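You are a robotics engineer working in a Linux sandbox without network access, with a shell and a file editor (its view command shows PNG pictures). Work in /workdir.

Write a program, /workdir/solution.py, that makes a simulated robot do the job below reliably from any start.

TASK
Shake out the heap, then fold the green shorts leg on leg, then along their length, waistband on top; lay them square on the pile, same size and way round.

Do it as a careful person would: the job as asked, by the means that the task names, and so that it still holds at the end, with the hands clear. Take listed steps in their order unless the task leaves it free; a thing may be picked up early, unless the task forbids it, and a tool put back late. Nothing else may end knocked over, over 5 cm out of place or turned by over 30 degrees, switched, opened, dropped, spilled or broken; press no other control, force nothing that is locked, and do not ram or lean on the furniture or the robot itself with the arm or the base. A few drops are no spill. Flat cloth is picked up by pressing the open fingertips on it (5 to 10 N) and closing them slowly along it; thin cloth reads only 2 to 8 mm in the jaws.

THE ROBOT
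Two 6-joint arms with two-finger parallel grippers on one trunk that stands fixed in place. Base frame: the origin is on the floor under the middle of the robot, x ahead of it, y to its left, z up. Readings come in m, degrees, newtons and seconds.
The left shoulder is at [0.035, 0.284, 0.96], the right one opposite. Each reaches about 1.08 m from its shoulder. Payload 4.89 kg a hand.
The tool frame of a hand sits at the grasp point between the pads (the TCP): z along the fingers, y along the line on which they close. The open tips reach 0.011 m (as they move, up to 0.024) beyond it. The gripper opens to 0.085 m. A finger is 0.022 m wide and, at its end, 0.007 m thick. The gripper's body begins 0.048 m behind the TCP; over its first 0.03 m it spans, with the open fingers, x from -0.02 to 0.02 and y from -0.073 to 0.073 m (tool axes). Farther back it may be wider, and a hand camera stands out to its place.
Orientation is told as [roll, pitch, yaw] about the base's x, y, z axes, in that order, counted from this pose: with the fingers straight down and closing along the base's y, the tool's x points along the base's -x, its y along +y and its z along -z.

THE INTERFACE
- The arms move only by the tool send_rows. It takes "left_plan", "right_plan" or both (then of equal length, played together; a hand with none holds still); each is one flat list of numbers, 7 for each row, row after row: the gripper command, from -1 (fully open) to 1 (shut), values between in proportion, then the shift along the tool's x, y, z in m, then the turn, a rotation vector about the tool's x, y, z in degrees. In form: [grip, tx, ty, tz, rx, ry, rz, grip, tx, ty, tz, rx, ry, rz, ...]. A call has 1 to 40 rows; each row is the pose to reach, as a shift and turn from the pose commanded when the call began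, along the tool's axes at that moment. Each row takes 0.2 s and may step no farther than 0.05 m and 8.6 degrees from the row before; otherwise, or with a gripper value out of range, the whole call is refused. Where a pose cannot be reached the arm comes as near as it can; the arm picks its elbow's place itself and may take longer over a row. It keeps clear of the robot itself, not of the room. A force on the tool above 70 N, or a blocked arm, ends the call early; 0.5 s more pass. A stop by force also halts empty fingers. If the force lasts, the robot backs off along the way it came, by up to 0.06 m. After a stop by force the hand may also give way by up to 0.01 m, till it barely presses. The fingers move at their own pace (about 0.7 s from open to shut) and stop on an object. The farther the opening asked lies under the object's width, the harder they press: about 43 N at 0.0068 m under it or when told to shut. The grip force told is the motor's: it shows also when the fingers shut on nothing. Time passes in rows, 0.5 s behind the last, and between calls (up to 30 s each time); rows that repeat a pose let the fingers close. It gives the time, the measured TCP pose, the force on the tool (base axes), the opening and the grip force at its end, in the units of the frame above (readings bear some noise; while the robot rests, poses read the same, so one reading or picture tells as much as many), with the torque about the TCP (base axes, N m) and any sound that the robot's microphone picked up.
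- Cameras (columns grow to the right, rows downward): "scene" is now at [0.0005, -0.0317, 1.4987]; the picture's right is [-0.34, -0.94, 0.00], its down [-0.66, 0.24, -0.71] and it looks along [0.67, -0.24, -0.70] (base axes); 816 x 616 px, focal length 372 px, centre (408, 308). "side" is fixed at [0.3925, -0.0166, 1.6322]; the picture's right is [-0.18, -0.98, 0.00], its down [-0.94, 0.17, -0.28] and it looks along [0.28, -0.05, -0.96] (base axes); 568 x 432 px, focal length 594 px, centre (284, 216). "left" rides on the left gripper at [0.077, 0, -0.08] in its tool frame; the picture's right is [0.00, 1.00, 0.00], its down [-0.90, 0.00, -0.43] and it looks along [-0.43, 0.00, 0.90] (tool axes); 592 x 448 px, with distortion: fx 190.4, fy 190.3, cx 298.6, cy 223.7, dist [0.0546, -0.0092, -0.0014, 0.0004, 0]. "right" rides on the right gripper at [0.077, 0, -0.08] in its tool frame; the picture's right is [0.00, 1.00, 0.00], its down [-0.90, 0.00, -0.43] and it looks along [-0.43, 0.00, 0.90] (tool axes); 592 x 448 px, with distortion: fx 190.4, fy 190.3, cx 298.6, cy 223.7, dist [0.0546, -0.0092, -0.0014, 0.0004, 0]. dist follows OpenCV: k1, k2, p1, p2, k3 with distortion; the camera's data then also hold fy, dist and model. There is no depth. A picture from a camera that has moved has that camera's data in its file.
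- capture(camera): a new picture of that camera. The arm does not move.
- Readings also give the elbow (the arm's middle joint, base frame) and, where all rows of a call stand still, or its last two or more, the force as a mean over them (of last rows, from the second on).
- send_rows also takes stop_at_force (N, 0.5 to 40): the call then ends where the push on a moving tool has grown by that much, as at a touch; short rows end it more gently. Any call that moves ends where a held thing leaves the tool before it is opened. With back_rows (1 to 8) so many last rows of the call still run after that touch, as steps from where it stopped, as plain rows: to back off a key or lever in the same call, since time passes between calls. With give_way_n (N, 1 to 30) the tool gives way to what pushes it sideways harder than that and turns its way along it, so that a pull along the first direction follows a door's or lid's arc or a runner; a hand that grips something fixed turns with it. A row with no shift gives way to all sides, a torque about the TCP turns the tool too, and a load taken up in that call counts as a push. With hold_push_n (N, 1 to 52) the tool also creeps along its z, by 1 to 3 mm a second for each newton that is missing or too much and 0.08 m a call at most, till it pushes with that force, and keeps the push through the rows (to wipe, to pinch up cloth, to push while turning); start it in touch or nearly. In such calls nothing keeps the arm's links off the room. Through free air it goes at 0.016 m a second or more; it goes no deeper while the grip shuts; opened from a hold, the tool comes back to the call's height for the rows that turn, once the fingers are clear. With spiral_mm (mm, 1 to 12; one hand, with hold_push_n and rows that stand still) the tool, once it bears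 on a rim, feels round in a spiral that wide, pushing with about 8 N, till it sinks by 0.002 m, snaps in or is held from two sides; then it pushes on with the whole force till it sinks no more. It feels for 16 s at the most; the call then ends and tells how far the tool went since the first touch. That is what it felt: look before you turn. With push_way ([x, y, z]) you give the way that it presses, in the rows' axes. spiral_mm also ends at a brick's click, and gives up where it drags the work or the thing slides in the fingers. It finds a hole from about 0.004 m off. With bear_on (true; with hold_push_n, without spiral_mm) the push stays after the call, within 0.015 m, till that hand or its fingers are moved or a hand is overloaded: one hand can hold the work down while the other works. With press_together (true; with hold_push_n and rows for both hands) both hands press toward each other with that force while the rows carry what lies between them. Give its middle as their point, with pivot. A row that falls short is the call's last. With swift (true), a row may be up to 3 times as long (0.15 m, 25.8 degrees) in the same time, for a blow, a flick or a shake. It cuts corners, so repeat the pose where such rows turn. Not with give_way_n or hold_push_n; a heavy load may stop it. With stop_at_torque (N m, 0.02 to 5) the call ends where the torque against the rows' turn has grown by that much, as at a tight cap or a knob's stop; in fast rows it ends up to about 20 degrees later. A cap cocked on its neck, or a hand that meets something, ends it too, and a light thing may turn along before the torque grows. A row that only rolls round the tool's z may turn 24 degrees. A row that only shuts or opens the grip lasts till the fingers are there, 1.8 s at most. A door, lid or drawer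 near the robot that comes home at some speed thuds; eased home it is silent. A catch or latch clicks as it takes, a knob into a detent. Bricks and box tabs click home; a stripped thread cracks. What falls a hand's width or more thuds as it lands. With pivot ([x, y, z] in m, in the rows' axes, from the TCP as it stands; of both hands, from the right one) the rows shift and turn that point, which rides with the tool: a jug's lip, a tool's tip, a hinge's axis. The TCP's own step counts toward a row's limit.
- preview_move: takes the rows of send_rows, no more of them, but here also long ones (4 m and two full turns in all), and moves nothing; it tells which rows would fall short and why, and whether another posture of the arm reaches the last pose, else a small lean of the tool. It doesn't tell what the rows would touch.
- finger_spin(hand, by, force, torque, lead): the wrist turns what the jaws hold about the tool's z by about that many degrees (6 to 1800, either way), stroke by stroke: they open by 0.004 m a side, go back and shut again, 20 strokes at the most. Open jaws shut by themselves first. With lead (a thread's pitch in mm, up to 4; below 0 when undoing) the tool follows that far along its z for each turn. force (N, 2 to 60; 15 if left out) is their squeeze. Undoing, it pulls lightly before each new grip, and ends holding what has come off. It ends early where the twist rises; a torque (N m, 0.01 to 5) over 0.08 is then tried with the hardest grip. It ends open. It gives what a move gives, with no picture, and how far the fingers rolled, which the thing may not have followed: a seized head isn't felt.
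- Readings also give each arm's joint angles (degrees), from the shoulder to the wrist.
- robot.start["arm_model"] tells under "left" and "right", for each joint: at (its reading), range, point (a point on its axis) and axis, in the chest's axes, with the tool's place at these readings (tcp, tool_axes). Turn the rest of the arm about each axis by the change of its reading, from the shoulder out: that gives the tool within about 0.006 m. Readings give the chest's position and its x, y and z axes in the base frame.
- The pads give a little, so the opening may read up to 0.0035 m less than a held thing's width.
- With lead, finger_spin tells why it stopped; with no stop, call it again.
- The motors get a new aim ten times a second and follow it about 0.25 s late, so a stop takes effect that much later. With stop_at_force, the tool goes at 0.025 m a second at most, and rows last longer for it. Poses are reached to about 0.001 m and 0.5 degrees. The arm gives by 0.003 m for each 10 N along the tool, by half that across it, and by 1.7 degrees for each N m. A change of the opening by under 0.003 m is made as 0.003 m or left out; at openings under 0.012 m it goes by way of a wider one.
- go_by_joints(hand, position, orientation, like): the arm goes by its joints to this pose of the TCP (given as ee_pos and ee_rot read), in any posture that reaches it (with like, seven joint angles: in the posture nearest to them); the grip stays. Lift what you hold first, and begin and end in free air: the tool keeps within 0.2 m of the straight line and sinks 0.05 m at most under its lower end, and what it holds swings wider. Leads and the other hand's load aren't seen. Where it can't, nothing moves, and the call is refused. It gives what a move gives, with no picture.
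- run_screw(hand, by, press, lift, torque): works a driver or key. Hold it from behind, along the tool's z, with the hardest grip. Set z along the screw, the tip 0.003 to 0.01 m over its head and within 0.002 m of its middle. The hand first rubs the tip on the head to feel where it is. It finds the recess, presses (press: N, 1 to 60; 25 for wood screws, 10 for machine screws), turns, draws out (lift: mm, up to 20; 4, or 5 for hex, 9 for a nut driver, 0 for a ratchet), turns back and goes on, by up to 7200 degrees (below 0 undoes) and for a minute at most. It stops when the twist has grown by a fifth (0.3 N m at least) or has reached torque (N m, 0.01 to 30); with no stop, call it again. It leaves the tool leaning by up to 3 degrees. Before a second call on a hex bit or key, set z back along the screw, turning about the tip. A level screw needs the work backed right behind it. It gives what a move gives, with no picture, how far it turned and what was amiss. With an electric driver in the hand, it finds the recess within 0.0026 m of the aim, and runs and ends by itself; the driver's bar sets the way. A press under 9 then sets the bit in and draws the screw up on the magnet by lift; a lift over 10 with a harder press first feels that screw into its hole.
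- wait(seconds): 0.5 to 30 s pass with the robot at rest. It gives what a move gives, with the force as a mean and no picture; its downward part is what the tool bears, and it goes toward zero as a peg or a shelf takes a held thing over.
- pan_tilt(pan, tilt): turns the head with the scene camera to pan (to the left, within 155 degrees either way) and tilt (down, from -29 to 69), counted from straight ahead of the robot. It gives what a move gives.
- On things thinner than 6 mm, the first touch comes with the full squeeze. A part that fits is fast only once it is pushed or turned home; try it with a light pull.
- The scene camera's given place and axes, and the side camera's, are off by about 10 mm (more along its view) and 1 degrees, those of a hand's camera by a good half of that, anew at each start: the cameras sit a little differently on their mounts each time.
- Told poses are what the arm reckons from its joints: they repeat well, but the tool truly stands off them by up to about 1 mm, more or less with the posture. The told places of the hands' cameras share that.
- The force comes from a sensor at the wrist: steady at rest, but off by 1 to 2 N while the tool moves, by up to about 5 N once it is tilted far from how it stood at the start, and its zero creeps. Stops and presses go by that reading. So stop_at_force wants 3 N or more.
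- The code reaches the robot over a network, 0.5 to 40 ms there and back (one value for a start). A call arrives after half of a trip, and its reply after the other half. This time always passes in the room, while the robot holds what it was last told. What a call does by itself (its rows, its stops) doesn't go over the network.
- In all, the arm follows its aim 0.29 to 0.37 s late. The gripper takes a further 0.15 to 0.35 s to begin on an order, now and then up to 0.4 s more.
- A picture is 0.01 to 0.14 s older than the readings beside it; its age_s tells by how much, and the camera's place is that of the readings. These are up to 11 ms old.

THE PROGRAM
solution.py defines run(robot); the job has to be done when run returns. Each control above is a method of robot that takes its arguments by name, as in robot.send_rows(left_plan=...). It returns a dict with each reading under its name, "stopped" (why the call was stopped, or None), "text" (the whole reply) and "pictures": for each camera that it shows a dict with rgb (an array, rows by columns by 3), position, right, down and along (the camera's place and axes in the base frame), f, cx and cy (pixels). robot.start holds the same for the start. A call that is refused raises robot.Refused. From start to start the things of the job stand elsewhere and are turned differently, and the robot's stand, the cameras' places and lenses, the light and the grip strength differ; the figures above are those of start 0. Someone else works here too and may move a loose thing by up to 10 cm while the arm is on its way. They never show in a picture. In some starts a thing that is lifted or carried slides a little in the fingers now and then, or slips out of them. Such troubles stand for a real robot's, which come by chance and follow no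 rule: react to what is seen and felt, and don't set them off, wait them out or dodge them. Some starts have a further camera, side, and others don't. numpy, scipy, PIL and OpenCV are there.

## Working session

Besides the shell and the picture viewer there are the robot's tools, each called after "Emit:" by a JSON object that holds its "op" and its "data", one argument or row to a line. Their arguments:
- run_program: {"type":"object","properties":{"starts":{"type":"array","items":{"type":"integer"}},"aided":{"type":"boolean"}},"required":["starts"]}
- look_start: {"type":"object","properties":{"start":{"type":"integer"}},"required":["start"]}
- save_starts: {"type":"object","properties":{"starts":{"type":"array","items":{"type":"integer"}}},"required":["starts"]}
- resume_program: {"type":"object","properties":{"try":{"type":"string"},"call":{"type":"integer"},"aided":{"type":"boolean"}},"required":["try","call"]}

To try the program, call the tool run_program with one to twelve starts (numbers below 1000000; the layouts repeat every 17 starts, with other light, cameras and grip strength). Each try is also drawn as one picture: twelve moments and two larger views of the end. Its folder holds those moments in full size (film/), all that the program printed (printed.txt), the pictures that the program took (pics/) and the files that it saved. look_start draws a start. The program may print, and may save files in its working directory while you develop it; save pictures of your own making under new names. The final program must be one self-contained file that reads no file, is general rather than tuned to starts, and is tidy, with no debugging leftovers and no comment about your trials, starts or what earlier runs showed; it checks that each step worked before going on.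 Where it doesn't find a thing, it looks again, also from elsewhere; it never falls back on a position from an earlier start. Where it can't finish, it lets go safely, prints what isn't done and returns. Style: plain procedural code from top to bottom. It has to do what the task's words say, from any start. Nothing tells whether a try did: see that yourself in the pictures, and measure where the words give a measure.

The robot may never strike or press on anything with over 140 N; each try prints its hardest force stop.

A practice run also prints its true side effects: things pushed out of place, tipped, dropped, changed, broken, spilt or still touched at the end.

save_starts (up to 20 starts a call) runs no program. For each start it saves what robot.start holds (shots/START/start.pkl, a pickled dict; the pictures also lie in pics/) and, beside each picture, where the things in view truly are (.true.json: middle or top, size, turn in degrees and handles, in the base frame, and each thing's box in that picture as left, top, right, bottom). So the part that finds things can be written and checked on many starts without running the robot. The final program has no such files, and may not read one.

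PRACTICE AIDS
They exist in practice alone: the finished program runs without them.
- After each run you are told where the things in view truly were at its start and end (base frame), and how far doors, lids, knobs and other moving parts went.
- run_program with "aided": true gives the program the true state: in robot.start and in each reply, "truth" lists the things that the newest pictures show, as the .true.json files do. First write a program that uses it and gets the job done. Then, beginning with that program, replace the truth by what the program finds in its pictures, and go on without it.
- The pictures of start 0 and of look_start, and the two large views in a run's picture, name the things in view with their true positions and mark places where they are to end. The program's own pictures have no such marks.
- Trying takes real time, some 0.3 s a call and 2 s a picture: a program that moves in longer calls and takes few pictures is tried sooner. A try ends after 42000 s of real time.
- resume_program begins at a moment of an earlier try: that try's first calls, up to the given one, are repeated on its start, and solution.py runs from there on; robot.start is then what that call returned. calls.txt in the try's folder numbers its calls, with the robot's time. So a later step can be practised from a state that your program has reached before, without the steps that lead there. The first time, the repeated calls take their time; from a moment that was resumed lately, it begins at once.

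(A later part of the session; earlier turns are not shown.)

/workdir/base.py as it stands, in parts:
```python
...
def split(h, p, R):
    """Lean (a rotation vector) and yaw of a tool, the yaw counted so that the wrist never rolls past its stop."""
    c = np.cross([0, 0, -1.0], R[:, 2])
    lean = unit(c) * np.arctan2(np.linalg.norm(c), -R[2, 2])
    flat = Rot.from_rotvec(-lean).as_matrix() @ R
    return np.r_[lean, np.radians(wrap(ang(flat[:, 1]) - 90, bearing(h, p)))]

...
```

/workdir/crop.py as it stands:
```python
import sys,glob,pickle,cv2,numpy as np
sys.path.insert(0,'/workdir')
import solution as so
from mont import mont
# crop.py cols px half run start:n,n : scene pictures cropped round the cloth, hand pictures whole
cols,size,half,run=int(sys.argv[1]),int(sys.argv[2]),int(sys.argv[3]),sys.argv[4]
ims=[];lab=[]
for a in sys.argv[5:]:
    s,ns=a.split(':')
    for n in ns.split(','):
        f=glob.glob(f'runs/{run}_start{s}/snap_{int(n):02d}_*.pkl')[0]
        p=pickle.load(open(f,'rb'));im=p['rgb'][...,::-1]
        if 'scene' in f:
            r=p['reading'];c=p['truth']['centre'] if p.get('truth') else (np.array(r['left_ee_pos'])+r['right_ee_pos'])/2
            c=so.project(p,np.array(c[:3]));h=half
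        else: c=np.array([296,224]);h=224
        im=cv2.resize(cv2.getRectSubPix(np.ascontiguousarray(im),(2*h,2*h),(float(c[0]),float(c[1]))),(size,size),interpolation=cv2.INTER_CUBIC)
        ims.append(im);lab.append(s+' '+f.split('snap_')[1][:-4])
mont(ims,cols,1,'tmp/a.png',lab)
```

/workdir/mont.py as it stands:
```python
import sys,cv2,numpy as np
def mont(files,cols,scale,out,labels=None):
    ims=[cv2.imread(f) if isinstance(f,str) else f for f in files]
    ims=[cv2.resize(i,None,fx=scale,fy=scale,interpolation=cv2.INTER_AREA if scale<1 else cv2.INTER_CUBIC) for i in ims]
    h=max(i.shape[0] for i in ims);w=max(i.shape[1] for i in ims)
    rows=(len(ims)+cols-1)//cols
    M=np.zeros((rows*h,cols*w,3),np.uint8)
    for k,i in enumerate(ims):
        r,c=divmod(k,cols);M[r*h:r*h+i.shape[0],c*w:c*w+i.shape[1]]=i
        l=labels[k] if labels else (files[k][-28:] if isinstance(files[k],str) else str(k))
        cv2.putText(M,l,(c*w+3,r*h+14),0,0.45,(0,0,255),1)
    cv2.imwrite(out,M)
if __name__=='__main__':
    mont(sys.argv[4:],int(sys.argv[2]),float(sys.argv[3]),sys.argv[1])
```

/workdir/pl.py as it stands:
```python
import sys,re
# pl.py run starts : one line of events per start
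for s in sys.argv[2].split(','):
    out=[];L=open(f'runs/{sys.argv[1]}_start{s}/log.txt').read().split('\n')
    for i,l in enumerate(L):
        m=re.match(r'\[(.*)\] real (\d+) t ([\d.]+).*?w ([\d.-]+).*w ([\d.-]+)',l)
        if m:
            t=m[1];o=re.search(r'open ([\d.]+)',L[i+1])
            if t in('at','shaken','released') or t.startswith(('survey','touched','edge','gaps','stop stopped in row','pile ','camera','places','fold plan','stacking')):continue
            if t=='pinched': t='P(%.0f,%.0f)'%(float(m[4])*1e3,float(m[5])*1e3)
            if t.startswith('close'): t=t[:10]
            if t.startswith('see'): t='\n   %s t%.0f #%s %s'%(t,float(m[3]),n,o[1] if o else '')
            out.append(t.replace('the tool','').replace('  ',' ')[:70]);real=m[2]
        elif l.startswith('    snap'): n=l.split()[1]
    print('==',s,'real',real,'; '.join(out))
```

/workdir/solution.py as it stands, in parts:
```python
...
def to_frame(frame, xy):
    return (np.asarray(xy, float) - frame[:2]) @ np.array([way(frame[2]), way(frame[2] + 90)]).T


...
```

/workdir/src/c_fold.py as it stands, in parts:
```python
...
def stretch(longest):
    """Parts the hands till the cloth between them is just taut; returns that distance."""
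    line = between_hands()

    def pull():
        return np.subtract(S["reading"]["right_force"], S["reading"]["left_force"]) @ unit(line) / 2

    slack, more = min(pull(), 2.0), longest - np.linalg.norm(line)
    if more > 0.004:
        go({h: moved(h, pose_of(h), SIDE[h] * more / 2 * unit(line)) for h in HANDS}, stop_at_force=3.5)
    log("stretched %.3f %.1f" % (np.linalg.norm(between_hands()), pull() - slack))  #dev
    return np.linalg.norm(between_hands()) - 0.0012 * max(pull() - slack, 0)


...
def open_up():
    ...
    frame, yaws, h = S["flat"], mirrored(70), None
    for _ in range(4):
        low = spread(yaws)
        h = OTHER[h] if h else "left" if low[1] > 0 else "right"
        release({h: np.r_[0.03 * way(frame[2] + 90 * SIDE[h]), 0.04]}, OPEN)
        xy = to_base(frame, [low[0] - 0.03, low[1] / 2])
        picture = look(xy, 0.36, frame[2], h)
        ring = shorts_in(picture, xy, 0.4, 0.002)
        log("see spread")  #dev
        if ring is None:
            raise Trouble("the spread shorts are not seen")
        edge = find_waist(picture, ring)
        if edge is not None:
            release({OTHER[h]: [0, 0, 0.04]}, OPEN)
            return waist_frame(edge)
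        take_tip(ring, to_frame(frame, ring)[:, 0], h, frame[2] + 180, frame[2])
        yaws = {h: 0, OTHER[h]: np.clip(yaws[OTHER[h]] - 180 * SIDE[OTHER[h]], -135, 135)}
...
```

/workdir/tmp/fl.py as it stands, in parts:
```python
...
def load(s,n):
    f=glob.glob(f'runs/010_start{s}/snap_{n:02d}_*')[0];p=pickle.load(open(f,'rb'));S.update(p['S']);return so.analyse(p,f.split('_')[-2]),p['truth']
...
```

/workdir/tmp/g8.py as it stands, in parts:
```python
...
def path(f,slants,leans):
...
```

Emit:
{"op": "run_program", "data": {
  "starts": [36,48,50,46,47,39,40,42,43,45,49,37],
  "aided": true
}}

```text
start 36: the program ran to its end; ended at 219 s after 91 calls; force stops 0; side effects: shorts board was pushed out of place; hire shorts is still touched; picture: runs/017_start36/film.png
truly, at the start (base frame, m): green hiking shorts middle [0.792, -0.047, 0.773], its own corners (two of the hem, then the upper outer ends) [[0.751, -0.02, 0.741], [0.713, -0.131, 0.741], [0.809, -0.185, 0.745], [0.888, -0.056, 0.743]], the middle of its top edge [0.783, -0.126, 0.741], 19% lying open; folded green shorts middle [0.751, 0.352, 0.773], turned -97.0 degrees; folded green shorts middle [0.744, 0.359, 0.757], turned -99.0 degrees; pile board middle [0.755, 0.357, 0.744], turned -98.0 degrees
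truly, at the end (base frame, m): green hiking shorts middle [0.546, 0.091, 1.139], its own corners (two of the hem, then the upper outer ends) [[0.494, 0.235, 0.9], [0.512, -0.107, 0.885], [0.574, -0.071, 1.33], [0.573, 0.239, 1.33]], the middle of its top edge [0.599, 0.086, 1.303], 12% lying open
cap

start 48: the program ran to its end; ended at 179 s after 77 calls; force stops 0; side effects: none; picture: runs/017_start48/film.png
truly, at the start (base frame, m): green hiking shorts middle [0.802, 0.127, 0.773], its own corners (two of the hem, then the upper outer ends) [[0.757, 0.144, 0.741], [0.743, 0.027, 0.741], [0.849, -0.004, 0.745], [0.898, 0.139, 0.743]], the middle of its top edge [0.811, 0.047, 0.741], 19% lying open; folded green shorts middle [0.793, 0.517, 0.773], turned -81.0 degrees; folded green shorts middle [0.786, 0.521, 0.757], turned -84.0 degrees; pile board middle [0.796, 0.523, 0.744], turned -82.0 degrees
truly, at the end (base frame, m): green hiking shorts middle [0.867, 0.041, 0.757], its own corners (two of the hem, then the upper outer ends) [[0.982, 0.072, 0.746], [0.813, 0.092, 0.741], [0.854, 0.144, 0.742], [0.638, 0.086, 0.752]], the middle of its top edge [0.772, 0.154, 0.742], 31% lying open; folded green shorts middle [0.793, 0.514, 0.773], turned -82.0 degrees; folded green shorts middle [0.786, 0.517, 0.757], turned -84.0 degrees; pile board middle [0.796, 0.52, 0.744], turned -83.0 degrees
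Not done: the right hand has no cloth

start 50: the program ran to its end; ended at 251 s after 114 calls; force stops 0; side effects: none; picture: runs/017_start50/film.png
truly, at the start (base frame, m): green hiking shorts middle [0.781, 0.09, 0.773], its own corners (two of the hem, then the upper outer ends) [[0.741, 0.118, 0.741], [0.699, 0.008, 0.741], [0.793, -0.049, 0.745], [0.877, 0.077, 0.743]], the middle of its top edge [0.77, 0.011, 0.741], 19% lying open; folded green shorts middle [0.754, 0.522, 0.773], turned -98.0 degrees; folded green shorts middle [0.749, 0.53, 0.757], turned -100.0 degrees; pile board middle [0.759, 0.526, 0.744], turned -99.0 degrees
truly, at the end (base frame, m): green hiking shorts middle [0.824, 0.062, 0.756], its own corners (two of the hem, then the upper outer ends) [[0.655, 0.203, 0.743], [0.598, -0.037, 0.749], [0.896, 0.132, 0.759], [0.777, 0.018, 0.741]], the middle of its top edge [0.778, 0.008, 0.76], 34% lying open; folded green shorts middle [0.756, 0.518, 0.773], turned -98.0 degrees; folded green shorts middle [0.75, 0.526, 0.757], turned -100.0 degrees; pile board middle [0.761, 0.523, 0.744], turned -99.0 degrees
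Not done: the waistband does not show

start 46: the program ran to its end; ended at 219 s after 96 calls; force stops 0; side effects: none; picture: runs/017_start46/film.png
truly, at the start (base frame, m): green hiking shorts middle [0.569, -0.062, 0.773], its own corners (two of the hem, then the upper outer ends) [[0.544, -0.021, 0.741], [0.462, -0.105, 0.741], [0.526, -0.194, 0.745], [0.652, -0.111, 0.743]], the middle of its top edge [0.528, -0.13, 0.741], 18% lying open
truly, at the end (base frame, m): green hiking shorts middle [0.798, -0.14, 0.766], its own corners (two of the hem, then the upper outer ends) [[0.895, -0.154, 0.741], [0.8, 0.007, 0.741], [0.642, -0.136, 0.749], [0.778, -0.071, 0.772]], the middle of its top edge [0.608, -0.153, 0.763], 30% lying open
Not done: the waistband does not show

start 47: the program ran to its end; ended at 350 s after 155 calls; force stops 0; side effects: none; picture: runs/017_start47/film.png
truly, at the start (base frame, m): green hiking shorts middle [0.573, 0.204, 0.773], its own corners (two of the hem, then the upper outer ends) [[0.525, 0.194, 0.741], [0.578, 0.089, 0.741], [0.684, 0.121, 0.745], [0.646, 0.267, 0.743]], the middle of its top edge [0.624, 0.143, 0.741], 19% lying open; folded green shorts middle [0.489, 0.74, 0.773], turned -98.0 degrees
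truly, at the end (base frame, m): green hiking shorts middle [0.464, 0.756, 0.794], its own corners (two of the hem, then the upper outer ends) [[0.549, 0.608, 0.79], [0.493, 0.65, 0.786], [0.573, 0.729, 0.821], [0.606, 0.701, 0.789]], the middle of its top edge [0.631, 0.842, 0.801], 28% lying open; folded green shorts middle [0.481, 0.74, 0.773], turned -94.0 degrees; folded green shorts middle [0.472, 0.745, 0.757], turned -97.0 degrees; pile board middle [0.485, 0.745, 0.744], turned -96.0 degrees

start 39: the program ran to its end; ended at 225 s after 91 calls; force stops 0; side effects: shorts board was pushed out of place; hire shorts is still touched; picture: runs/017_start39/film.png
truly, at the start (base frame, m): green hiking shorts middle [0.671, -0.013, 0.773], its own corners (two of the hem, then the upper outer ends) [[0.623, -0.005, 0.741], [0.632, -0.122, 0.741], [0.741, -0.133, 0.745], [0.763, 0.016, 0.743]], the middle of its top edge [0.694, -0.089, 0.741], 19% lying open
truly, at the end (base frame, m): green hiking shorts middle [0.529, 0.114, 1.141], its own corners (two of the hem, then the upper outer ends) [[0.473, 0.312, 0.907], [0.522, -0.015, 0.901], [0.571, -0.043, 1.319], [0.549, 0.26, 1.316]], the middle of its top edge [0.594, 0.142, 1.274], 14% lying open
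cap

start 40: the program ran to its end; ended at 218 s after 98 calls; force stops 0; side effects: none; picture: runs/017_start40/film.png
truly, at the start (base frame, m): green hiking shorts middle [0.702, 0.03, 0.773], its own corners (two of the hem, then the upper outer ends) [[0.656, 0.047, 0.741], [0.645, -0.07, 0.741], [0.751, -0.1, 0.745], [0.798, 0.044, 0.743]], the middle of its top edge [0.712, -0.049, 0.741], 19% lying open; folded green shorts middle [0.706, 0.553, 0.773], turned -71.0 degrees; folded green shorts middle [0.694, 0.563, 0.757], turned -73.0 degrees; pile board middle [0.708, 0.559, 0.744], turned -72.0 degrees
truly, at the end (base frame, m): green hiking shorts middle [0.767, -0.021, 0.76], its own corners (two of the hem, then the upper outer ends) [[0.968, -0.049, 0.741], [0.644, -0.055, 0.781], [0.748, 0.068, 0.746], [0.621, 0.018, 0.799]], the middle of its top edge [0.606, 0.051, 0.754], 28% lying open
Not done: the waistband does not show

start 42: the program ran to its end; ended at 233 s after 110 calls; force stops 0; side effects: none; picture: runs/017_start42/film.png
truly, at the start (base frame, m): green hiking shorts middle [0.709, -0.038, 0.773], its own corners (two of the hem, then the upper outer ends) [[0.662, -0.031, 0.741], [0.673, -0.148, 0.741], [0.783, -0.156, 0.745], [0.801, -0.006, 0.743]], the middle of its top edge [0.735, -0.114, 0.741], 18% lying open
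truly, at the end (base frame, m): green hiking shorts middle [0.654, 0.521, 0.792], its own corners (two of the hem, then the upper outer ends) [[0.711, 0.396, 0.783], [0.762, 0.398, 0.795], [0.815, 0.486, 0.784], [0.779, 0.53, 0.822]], the middle of its top edge [0.789, 0.669, 0.797], 30% lying open; folded green shorts middle [0.675, 0.497, 0.773], turned -80.0 degrees; folded green shorts middle [0.669, 0.501, 0.757], turned -83.0 degrees; pile board middle [0.678, 0.502, 0.744], turned -81.0 degrees

start 43: the program ran to its end; ended at 242 s after 115 calls; force stops 0; side effects: none; picture: runs/017_start43/film.png
truly, at the start (base frame, m): green hiking shorts middle [0.68, -0.017, 0.773], its own corners (two of the hem, then the upper outer ends) [[0.635, 0.001, 0.741], [0.621, -0.116, 0.741], [0.727, -0.148, 0.745], [0.776, -0.005, 0.743]], the middle of its top edge [0.689, -0.096, 0.741], 19% lying open; folded green shorts middle [0.696, 0.408, 0.773], turned -84.0 degrees
truly, at the end (base frame, m): green hiking shorts middle [0.754, -0.046, 0.766], its own corners (two of the hem, then the upper outer ends) [[0.969, -0.085, 0.749], [0.747, -0.008, 0.811], [0.778, 0.074, 0.742], [0.616, -0.021, 0.776]], the middle of its top edge [0.771, 0.054, 0.769], 23% lying open; folded green shorts middle [0.697, 0.402, 0.773], turned -84.0 degrees; folded green shorts middle [0.69, 0.404, 0.757], turned -87.0 degrees; pile board middle [0.7, 0.408, 0.744], turned -85.0 degrees
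Not done: the waistband does not show

start 45: the program ran to its end; ended at 217 s after 90 calls; force stops 0; side effects: hire shorts is still touched; picture: runs/017_start45/film.png
truly, at the start (base frame, m): green hiking shorts middle [0.51, -0.073, 0.773], its own corners (two of the hem, then the upper outer ends) [[0.462, -0.079, 0.741], [0.507, -0.188, 0.741], [0.615, -0.164, 0.745], [0.589, -0.016, 0.743]], the middle of its top edge [0.556, -0.138, 0.741], 19% lying open; folded green shorts middle [0.52, 0.492, 0.773], turned -106.0 degrees; folded green shorts middle [0.521, 0.503, 0.757], turned -108.0 degrees; pile board middle [0.525, 0.496, 0.744], turned -107.0 degrees
truly, at the end (base frame, m): green hiking shorts middle [0.556, 0.096, 0.781], its own corners (two of the hem, then the upper outer ends) [[0.783, 0.219, 0.741], [0.623, -0.197, 0.853], [0.62, 0.18, 0.764], [0.451, 0.254, 0.796]], the middle of its top edge [0.458, 0.223, 0.766], 43% lying open; folded green shorts middle [0.52, 0.492, 0.773], turned -106.0 degrees; pile board middle [0.525, 0.496, 0.744], turned -107.0 degrees; folded green shorts middle [0.521, 0.503, 0.757], turned -108.0 degrees
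cap

start 49: the program ran to its end; ended at 253 s after 118 calls; force stops 0; side effects: none; picture: runs/017_start49/film.png
truly, at the start (base frame, m): green hiking shorts middle [0.523, 0.044, 0.773], its own corners (two of the hem, then the upper outer ends) [[0.475, 0.044, 0.741], [0.503, -0.07, 0.741], [0.613, -0.063, 0.745], [0.609, 0.088, 0.743]], the middle of its top edge [0.559, -0.028, 0.741], 19% lying open; folded green shorts middle [0.542, 0.548, 0.773], turned -65.0 degrees; folded green shorts middle [0.525, 0.561, 0.757], turned -67.0 degrees; pile board middle [0.544, 0.554, 0.744], turned -66.0 degrees
truly, at the end (base frame, m): green hiking shorts middle [0.516, 0.552, 0.791], its own corners (two of the hem, then the upper outer ends) [[0.622, 0.43, 0.783], [0.656, 0.464, 0.795], [0.674, 0.589, 0.788], [0.648, 0.587, 0.811]], the middle of its top edge [0.595, 0.735, 0.805], 31% lying open; folded green shorts middle [0.539, 0.542, 0.773], turned -64.0 degrees; folded green shorts middle [0.521, 0.555, 0.757], turned -67.0 degrees; pile board middle [0.54, 0.548, 0.744], turned -65.0 degrees

start 37: the program ran to its end; ended at 316 s after 140 calls; force stops 0; side effects: none; picture: runs/017_start37/film.png
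truly, at the start (base frame, m): green hiking shorts middle [0.692, -0.054, 0.773], its own corners (two of the hem, then the upper outer ends) [[0.652, -0.026, 0.741], [0.611, -0.136, 0.741], [0.705, -0.193, 0.745], [0.788, -0.066, 0.743]], the middle of its top edge [0.681, -0.133, 0.741], 19% lying open; folded green shorts middle [0.663, 0.394, 0.773], turned -78.0 degrees; folded green shorts middle [0.657, 0.399, 0.757], turned -80.0 degrees; pile board middle [0.665, 0.4, 0.744], turned -79.0 degrees
truly, at the end (base frame, m): green hiking shorts middle [0.629, 0.413, 0.798], its own corners (two of the hem, then the upper outer ends) [[0.663, 0.361, 0.783], [0.734, 0.286, 0.785], [0.787, 0.411, 0.785], [0.722, 0.422, 0.818]], the middle of its top edge [0.644, 0.537, 0.789], 26% lying open; folded green shorts middle [0.642, 0.386, 0.773], turned -77.0 degrees; folded green shorts middle [0.636, 0.392, 0.757], turned -80.0 degrees; pile board middle [0.644, 0.392, 0.744], turned -79.0 degrees
```

```bash
cd /workdir; python pl.py 017 36,48,50,46,47,39,40,42,43,45,49,37 | sed 's/stretched/str/g; s/see spread/ss/; s/; spread;/;/g' | tr -d '\n' | sed 's/==/\n==/g; s/   */ /g' | cut -c1-1100
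```

```text
== 36 real 5428 layout 2 variant ur; pushed [0.027 0.198]; see heap t49 #8 0.19; P(8,85); hang 0.665; P(4,7); hang 0.565; P(6,5); str 0.454 1.8; ss t124 #15 0.5; no waist; P(4,5); str 0.568 1.7; ss t155 #18 0.55; waist 0.98 error [0.011 0.007]; corners [[-0.003, 0.008], [0.001, 0.0]]; P(6,5); str 0.311 0.8; smoothed; see flat 0.193 t197 #21 0.82; corners [[-0.005, 0.001], [-0.007, 0.002]]; P(8,7); str 0.297 1.4
== 48 real 3728 layout 14 variant u; pushed [-0.019 0.149]; see heap t49 #8 0.19; P(7,85); hang 0.580; P(6,4); hang 0.650; P(4,3); str 0.513 2.0; ss t122 #15 0.54; waist 0.77 error [0.009 0.001]; corners [[-0.0, 0.006], [-0.004, 0.005]]; P(6,5); trouble the right hand has no cloth; pushed [ 0.02 -0.15]; end offset [-0. -0.004]
== 50 real 6073 layout 16 variant urs; pushed [0.014 0.099]; see heap t45 #8 0.19; P(6,85); hang 0.575; P(6,3); hang 0.650; P(3,3); str 0.569 0.9; ss t119 #15 0.53; no waist; P(3,3); str 0.570 0.8; ss t146 #18 0.62; no waist; P(3,7); str 0.553 1.7; ss t175 #21 0.42; no waist; P(3,6); str 0.347 2.3; ss t208 #24 0.55; no waist; P(3,7); trouble the waistband does not show; pushed [-0.013 -0.1 ]; end offset [ 0.001 -0.004]
== 46 real 6572 layout 12 variant us; see heap t33 #7 0.18; P(8,85); hang 0.320; P(7,3); hang 0.660; P(10,2); str 0.563 2.5; ss t104 #14 0.49; no waist; P(8,6); str 0.343 2.4; ss t130 #17 0.45; no waist; P(7,6); str 0.364 0.8; ss t164 #20 0.49; no waist; P(3,3); str 0.552 1.9; ss t195 #23 0.46; no waist; P(5,3); trouble the waistband does not show; end offset [0. 0.]
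== 47 real 7067 layout 13 variant r; see heap t37 #7 0.19; P(6,85); hang 0.645; P(4,7); hang 0.675; trouble the trailing end is not seen; see heap t104 #15 0.28; P(7,85); hang 0.575; P(6,7); hang 0.680; P(5,3); str 0.570 2.1; ss t175 #22 0.65; waist 0.98 error [0.007 0.006]; corners [[-0.002, 0.004], [0.004, -0.004]]; P(6,4); str 0.326 2.1; see flat 0.228 t218 #25 0.92; corners [[0.014, -0.011], [0.014, -0.009]]; P(5,7); folded; see half [0.174 0.247 0.257] [-0.486 -0.304] [0.008 0.003] 0.110 t2; pushed [ 0.074 -0.275]; pushed [ 0.079 -0.01 ]; see half [0.175 0.248 0.257] [-0.486 -0.304] [0.007 0.002] 0.110 t2; sides [-0.222 -0.031] edge -0.247 lower -0.248; P(8,11); str 0.199 2.3; pack up; on pile; see stacked [-0.006 -0.307] [ 0.286 -0.005] t312 #37 0.28; pushed [-0.093 0.28 ]; pushed [-0.057 0.004]; end offset [-0.009 0.001]
== 39 real 5181 layout 5 variant ur; pushed [-0.002 0.1 ]; see heap t48 #8 0.19; P(8,85); hang 0.585; P(6,4); hang 0.595; P(4,4); str 0.561 2.6; ss t126 #15 0.56; waist 0.80 error [0.009 0.004]; corners [[0.008, 0.004], [-0.001, 0.006]]; P(4,5); str 0.317 2.1; smoothed; see flat 0.200 t169 #18 0.85; corners [[0.005, -0.012], [-0.001, 0.015]]; P(4,4); str 0.283 1.4; smoothed; see flat 0.195 t203 #20 0.83; corners [[0.011, -0.001], [0.008, 0.014]]; P(4,4); str 0.281 1.5
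== 40 real 6046 layout 6 variant u; see heap t33 #7 0.19; P(8,85); hang 0.575; P(7,3); hang 0.675; P(5,2); str 0.569 1.8; ss t111 #14 0.65; no waist; P(8,2); str 0.448 1.9; ss t139 #17 0.51; no waist; P(8,8); str 0.427 1.7; ss t166 #20 0.34; no waist; P(10,7); str 0.353 1.2; ss t194 #23 0.31; no waist; P(3,9); trouble the waistband does not show; end offset [0. 0.]
== 42 real 4911 layout 8 variant urs; see heap t32 #7 0.18; P(8,85); hang 0.620; P(6,3); hang 0.655; P(7,3); str 0.569 1.1; ss t107 #14 0.64; waist 0.99 error [0.005 0.004]; corners [[-0.002, -0.0], [-0.003, 0.0]]; P(7,3); str 0.318 0.0; smoothed; see flat 0.210 t148 #17 0.9; corners [[-0.006, -0.006], [0.004, 0.017]]; P(5,4); folded; see half [0.174 0.25 0.251] [-0.479 -0.272] [0.01 0.003] 0.108 t168; pushed [-0.017 -0.145]; see half [0.174 0.25 0.253] [-0.48 -0.272] [0.006 0.002] 0.108 t190; sides [-0.207 -0.03 ] edge -0.248 lower -0.225; P(8,8); str 0.183 1.9; pack up; on pile; see stacked [-0.004 -0.302] [ 0.285 -0.003] t217 #28 0.3; pushed [0.019 0.15 ]; end offset [0.001 0.007]
== 43 real 6068 layout 9 variant s; pushed [-0.012 0.15 ]; see heap t50 #8 0.19; P(6,85); hang 0.655; P(5,5); hang 0.505; P(7,4); str 0.449 1.7; ss t122 #16 0.44; no waist; P(4,4); str 0.368 1.7; ss t147 #19 0.31; no waist; P(6,4); str 0.216 0.9; ss t174 #22 0.36; no waist; P(4,4); str 0.447 1.9; ss t202 #25 0.38; no waist; P(6,4); trouble the waistband does not show; pushed [ 0.01 -0.151]; end offset [ 0.002 -0.006]
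== 45 real 5479 layout 11 variant r; see heap t32 #7 0.19; P(8,85); hang 0.545; P(6,7); trouble the right hand has no cloth; see heap t82 #12 0.28; P(6,85); hang 0.595; P(4,7); hang 0.630; P(4,5); str 0.569 1.7; ss t160 #19 0.38; no waist; P(4,3); str 0.569 1.9; ss t193 #22 0.61; no waist; P(8,3); str 0.543 1.9; spread
== 49 real 5063 layout 15 variant u; pushed [-0.062 0.137]; see heap t47 #8 0.19; P(10,85); hang 0.570; P(6,3); hang 0.650; P(5,3); str 0.569 2.1; ss t113 #15 0.62; waist 1.00 error [0.012 0.002]; corners [[-0.004, 0.011], [-0.002, -0.0]]; P(7,4); str 0.325 1.2; smoothed; see flat 0.217 t156 #18 0.9; corners [[0.004, 0.009], [-0.001, 0.013]]; P(6,4); folded; see half [0.194 0.27 0.288] [-0.472 -0.324] [0.008 0.002] 0.118 t18; pushed [ 0.069 -0.298]; see half [0.193 0.27 0.289] [-0.473 -0.322] [0.005 0.002] 0.118 t20; sides [-0.228 -0.031] edge -0.268 lower -0.246; P(8,11); str 0.197 -0.7; pack up; on pile; see stacked [-0.005 -0.321] [ 0.286 -0.004] t237 #29 0.31; pushed [-0.006 0.161]; end offset [-0.005 -0.007]
== 37 real 6872 layout 3 variant ; pushed [-0.04 0.196]; see heap t48 #8 0.19; P(10,85); hang 0.345; P(8,5); hang 0.680; P(6,2); str 0.569 1.4; ss t122 #15 0.71; waist 0.81 error [0.022 0.036]; corners [[0.018, 0.004], [0.011, -0.027]]; P(4,5); str 0.344 2.0; see flat 0.205 t164 #18 0.83; corners [[0.013, 0.015], [0.031, -0.001]]; P(4,6); str 0.322 1.4; see flat 0.199 t196 #20 0.81; corners [[0.017, 0.015], [0.022, -0.014]]; P(4,5); str 0.320 1.4; see flat 0.199 t226 #22 0.81; corners [[0.017, 0.019], [0.027, -0.009]]; P(4,6); folded; see half [0.188 0.239 0.26 ] [-0.482 -0.286] [0.011 0.002] 0.107 t2; pushed [ 0.011 -0.243]; see half [0.187 0.236 0.263] [-0.485 -0.287] [0.006 0. ] 0.107 t27; sides [-0.187 -0.031] edge -0.237 lower -0.205; P(10,4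); str 0.160 2.3; pack up; on pile; see stacked [-0.001 -0.309] [0.294 0.004] t301 #33 0.26; pushed [0.008 0.041]; end offset [-0.022 -0.006]
```

```bash
cd /workdir; python crop.py 6 300 150 017 50:13,14,15,16,17,18 50:19,20,21,22,23,24 40:12,13,14,15,16,17 40:18,19,20,21,22,23
```

```text
(no output)
```

View /workdir/tmp/a.png

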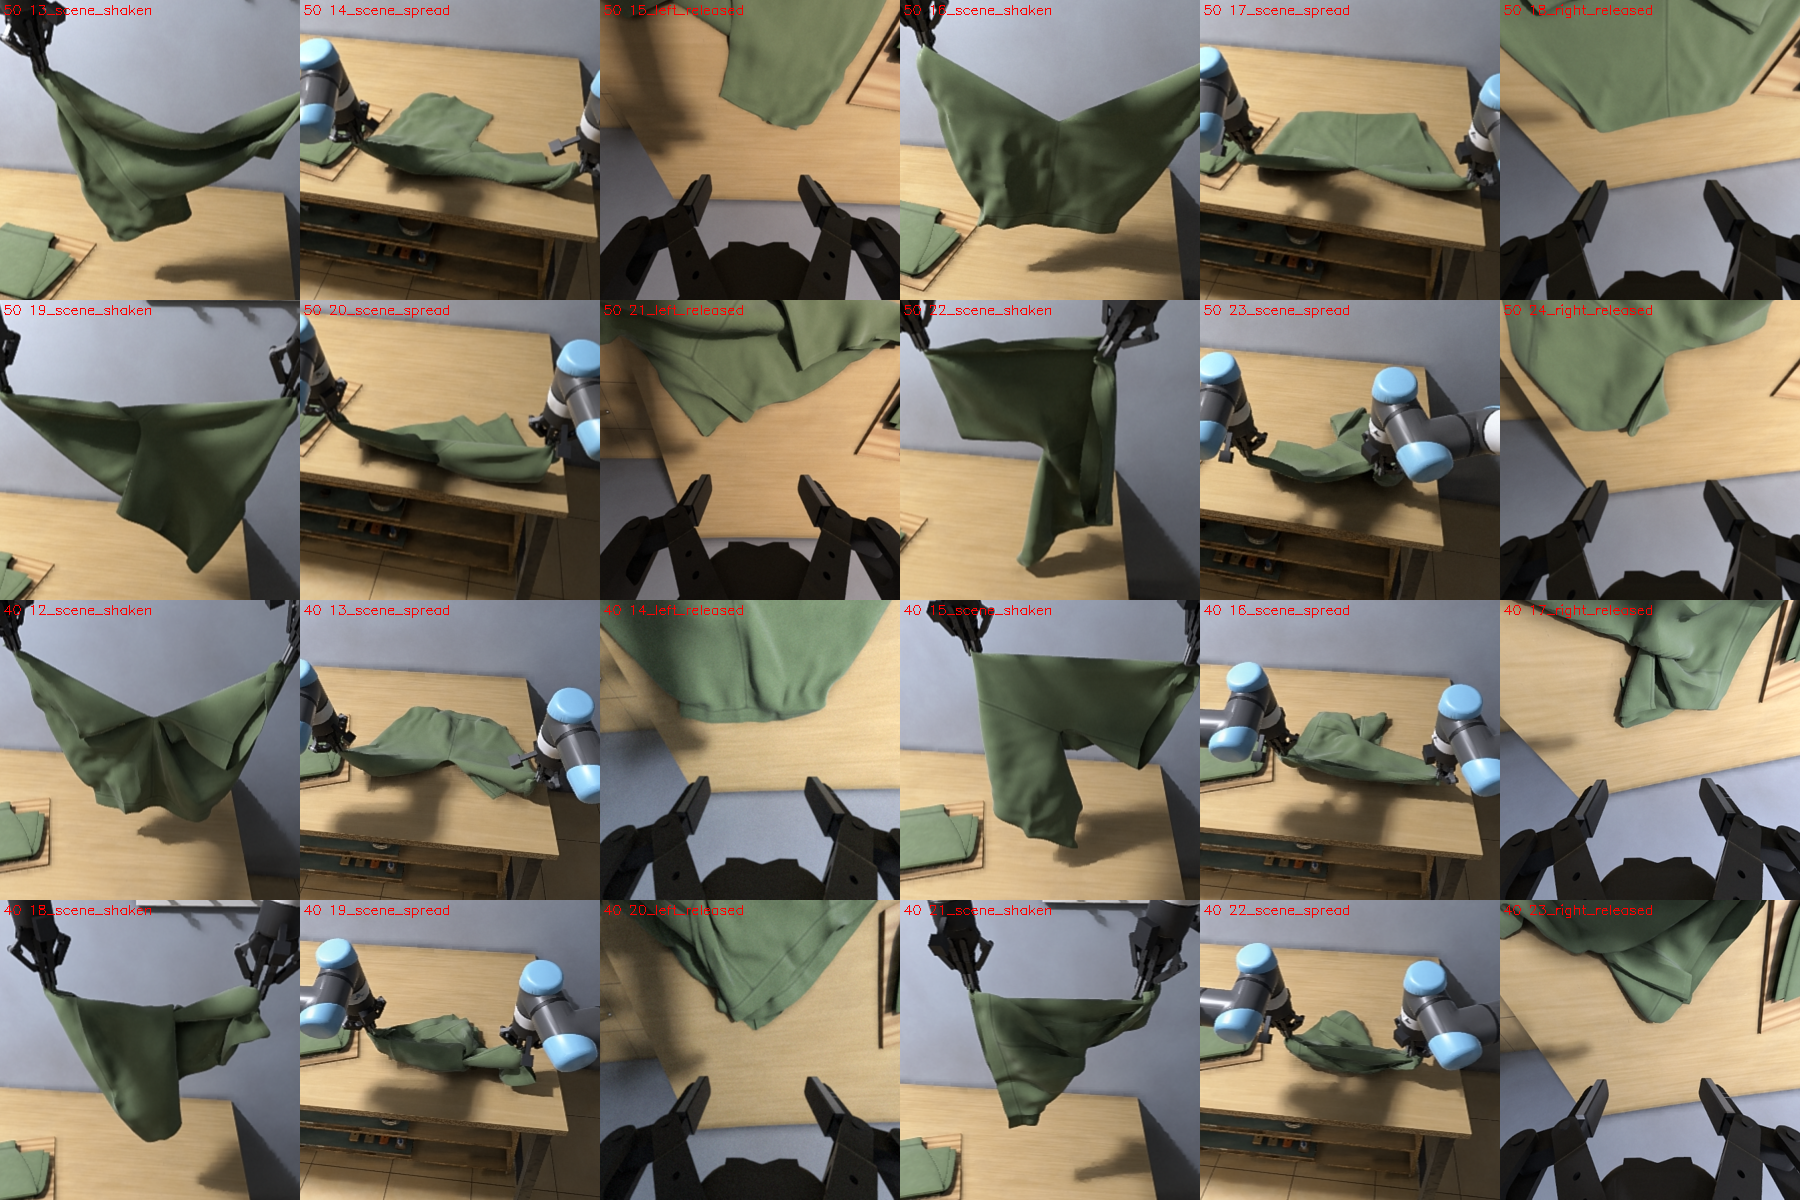

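```bash
cd /workdir; cat > sp.py <<'EOF'
import sys,re,glob,pickle,numpy as np
sys.path.insert(0,'/workdir')
import solution as so
# sp.py run starts : which corners are held, hanging depth, where the corners end
run=sys.argv[1]
for s in sys.argv[2].split(','):
    for f in sorted(glob.glob(f'runs/{run}_start{s}/snap_*_scene_spread.pkl')):
        n=int(f.split('snap_')[1][:2]);a=pickle.load(open(glob.glob(f'runs/{run}_start{s}/snap_{n-1:02d}_*')[0],'rb'));b=pickle.load(open(f,'rb'))
        c=np.array(a['truth']['own_corners']);r=a['reading'];held=''
        for h in so.HANDS:
            d=np.linalg.norm(c-r[h+'_ee_pos'],axis=1);held+='%s%02d '%('HHWW'[d.argmin()],d.min()*100)
        e=np.array(b['truth']['own_corners']);fr=b['S']['flat']
        print(s,n,held,'depth',(r['left_ee_pos'][2]-.024-c[:,2]).round(2),'u',so.to_frame(fr,e[:,:2])[:,0].round(2),'neck %.2f'%so.to_frame(fr,b['truth']['neck'][:2])[0],'W %.2f'%np.linalg.norm(e[2]-e[3]))
EOF
python sp.py 016 0,1,3,4,5,7,10,12,13; python sp.py 017 36,48,50,46,47,39,40,42,43,45,49,37; python crop.py 6 300 150 017 46:12,13,14,15,16,17 43:14,15,16,17,18,19 45:17,18,19,20,21,22 48:14,15 39:14,15 37:14,15
```

```text
0 13 H03 H08  depth [0.   0.02 0.34 0.38] u [-0.44 -0.4  -0.21 -0.1 ] neck -0.15 W 0.36
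1 14 H04 H03  depth [ 0.01 -0.02  0.4   0.41] u [-0.46 -0.48 -0.06 -0.09] neck -0.08 W 0.37
3 14 H02 H12  depth [-0.01  0.09  0.29  0.38] u [-0.46 -0.43 -0.21 -0.1 ] neck -0.16 W 0.37
4 13 H04 H06  depth [0.02 0.01 0.35 0.34] u [-0.46 -0.42 -0.18 -0.21] neck -0.18 W 0.36
5 14 H04 W07  depth [0.01 0.38 0.04 0.25] u [-0.47 -0.14 -0.44 -0.24] neck -0.36 W 0.30
5 17 H05 H03  depth [0.02 0.01 0.43 0.39] u [-0.47 -0.44 -0.08 -0.11] neck -0.09 W 0.38
7 14 H02 W02  depth [ 0.    0.4  -0.03  0.27] u [-0.45 -0.14 -0.46 -0.26] neck -0.39 W 0.29
7 17 H02 H03  depth [0.   0.   0.4  0.38] u [-0.45 -0.43 -0.11 -0.13] neck -0.11 W 0.37
10 14 W03 H04  depth [ 0.39  0.02  0.24 -0.01] u [-0.13 -0.44 -0.23 -0.45] neck -0.32 W 0.30
10 17 H03 H04  depth [-0.01  0.    0.41  0.42] u [-0.43 -0.44 -0.09 -0.1 ] neck -0.10 W 0.36
12 13 H04 W04  depth [0.42 0.01 0.25 0.02] u [-0.05 -0.44 -0.34 -0.46] neck -0.33 W 0.27
12 16 H04 H02  depth [-0.02  0.01  0.39  0.41] u [-0.43 -0.45 -0.1  -0.1 ] neck -0.09 W 0.36
13 13 H02 H03  depth [-0.01 -0.03  0.41  0.41] u [-0.44 -0.45 -0.07 -0.1 ] neck -0.10 W 0.34
36 14 W03 H08  depth [ 0.42  0.05  0.18 -0.01] u [-0.02 -0.33 -0.22 -0.33] neck -0.30 W 0.32
36 17 H02 H08  depth [-0.02  0.06  0.28  0.37] u [-0.33 -0.36 -0.19 -0.07] neck -0.15 W 0.35
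48 14 H19 H02  depth [ 0.16 -0.03  0.36  0.29] u [-0.22 -0.37 -0.06 -0.25] neck -0.13 W 0.37
50 14 W01 H02  depth [ 0.43 -0.03  0.28 -0.02] u [-0.03 -0.35 -0.2  -0.35] neck -0.30 W 0.28
50 17 H02 H02  depth [-0.01 -0.02  0.43  0.41] u [-0.34 -0.36 -0.06 -0.11] neck -0.11 W 0.36
50 20 H02 W02  depth [-0.    0.35  0.    0.26] u [-0.36 -0.15 -0.38 -0.19] neck -0.33 W 0.31
50 23 H01 W03  depth [ 0.55 -0.02 -0.01  0.33] u [-0.2  -0.34 -0.33 -0.13] neck -0.23 W 0.24
46 13 H04 H03  depth [ 0.02 -0.01  0.31  0.12] u [-0.34 -0.36 -0.18 -0.31] neck -0.28 W 0.33
46 16 H04 W03  depth [0.02 0.39 0.01 0.11] u [-0.34 -0.06 -0.36 -0.28] neck -0.37 W 0.31
46 19 H03 W03  depth [ 0.56 -0.01  0.01  0.32] u [-0.17 -0.33 -0.34 -0.15] neck -0.25 W 0.22
46 22 H03 W23  depth [ 0.22 -0.01  0.35  0.21] u [-0.19 -0.36 -0.15 -0.24] neck -0.13 W 0.33
47 21 H05 H03  depth [-0.02  0.03  0.38  0.41] u [-0.35 -0.34 -0.03  0.01] neck -0.00 W 0.38
39 14 H06 H05  depth [0.04 0.   0.38 0.35] u [-0.32 -0.37 -0.03 -0.13] neck -0.08 W 0.35
40 13 H03 H07  depth [-0.    0.03  0.42  0.42] u [-0.34 -0.35 -0.05 -0.04] neck -0.00 W 0.33
40 16 W10 H07  depth [0.51 0.04 0.07 0.27] u [-0.14 -0.32 -0.29 -0.12] neck -0.12 W 0.18
40 19 W09 H09  depth [0.06 0.37 0.03 0.2 ] u [-0.39 -0.15 -0.31 -0.17] neck -0.20 W 0.18
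40 22 H04 H10  depth [0.01 0.01 0.3  0.04] u [-0.26 -0.32 -0.24 -0.36] neck -0.33 W 0.17
42 13 H13 H03  depth [ 0.11 -0.03  0.39  0.31] u [-0.33 -0.36 -0.02 -0.13] neck -0.07 W 0.37
43 15 H09 W07  depth [0.06 0.32 0.04 0.28] u [-0.38 -0.19 -0.38 -0.13] neck -0.27 W 0.28
43 18 H13 W02  depth [ 0.08  0.09  0.32 -0.01] u [-0.27 -0.3  -0.23 -0.33] neck -0.31 W 0.16
43 21 W09 W02  depth [ 0.45  0.06  0.03 -0.02] u [-0.11 -0.34 -0.27 -0.36] neck -0.32 W 0.19
43 24 W09 H13  depth [0.11 0.26 0.06 0.27] u [-0.31 -0.15 -0.39 -0.18] neck -0.33 W 0.26
45 18 H03 W03  depth [ 0.    0.38 -0.02  0.25] u [-0.34 -0.11 -0.36 -0.2 ] neck -0.32 W 0.25
45 21 H03 H03  depth [ 0.   -0.    0.42  0.42] u [-0.36 -0.33 -0.03 -0.09] neck -0.08 W 0.30
49 14 H05 H04  depth [ 0.03 -0.01  0.4   0.38] u [-0.32 -0.35  0.   -0.04] neck -0.03 W 0.34
37 14 H02 H04  depth [ 0.   -0.01  0.41  0.4 ] u [-0.35 -0.37 -0.04  0.  ] neck -0.08 W 0.36
```

View /workdir/tmp/a.png

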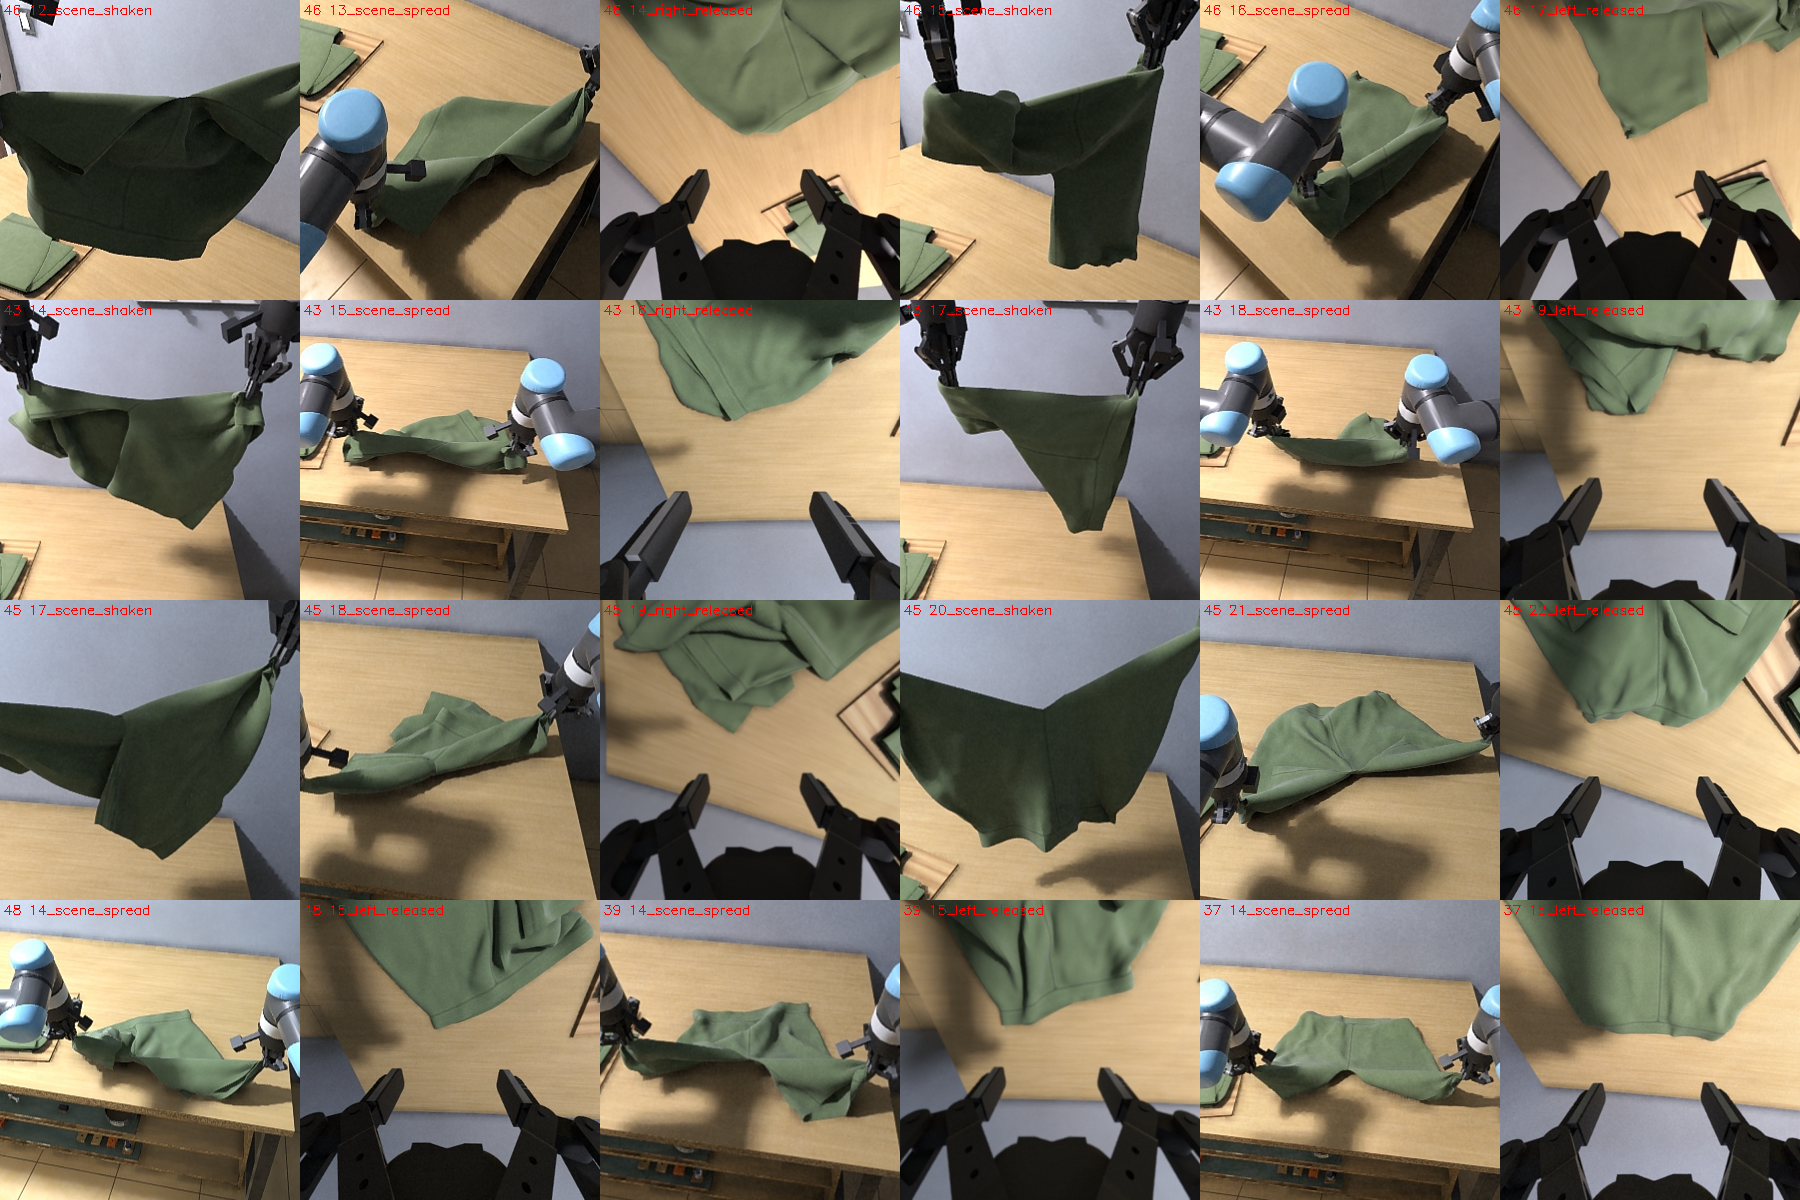

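```bash
cd /workdir; python tv.py 5 360 017 36:19,21 39:16,18,20 37:16,18,20,22,29 42:17,24,28p 37:33p 48:16 47:25,33,37p 49:18,25 49:29p 2>&1 | tail -3; ls runs/017_start47 runs/017_start42 runs/017_start49 runs/017_start37| grep snap | sed 's/snap_//;s/.pkl//' | awk -F_ '$1>16' | tr '\n' ' '
```

```text
17_scene_shaken 18_left_released 19_scene_shaken 20_left_released 21_scene_shaken 22_left_released 23_scene_pinched 24_left_released 25_scene_released 26_left_see 27_left_pushed 28_left_stacking 29_scene_stacking 30_scene_stretched 31_scene_pack 32_left_released 33_scene_released 34_left_see 35_left_pushed 17_left_released 18_scene_pinched 19_left_released 20_scene_released 21_left_see 22_left_pushed 23_left_stacking 24_scene_stacking 25_scene_stretched 26_scene_pack 27_left_released 28_scene_released 29_left_see 30_left_pushed 17_right_hang 18_scene_shaken 19_left_hang 20_scene_shaken 21_scene_spread 22_left_released 23_left_released 24_scene_shaken 25_left_released 26_scene_pinched 27_left_released 28_scene_released 29_left_see 30_left_pushed 31_left_pushed 32_left_stacking 33_scene_stacking 34_scene_stretched 35_scene_pack 36_left_released 37_scene_released 38_left_see 39_left_pushed 40_left_pushed 17_scene_shaken 18_left_released 19_scene_pinched 20_left_released 21_scene_released 22_left_see 23_left_pushed 24_left_stacking 25_scene_stacking 26_scene_stretched 27_scene_pack 28_left_released 29_scene_released 30_left_see 31_left_pushed 
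```

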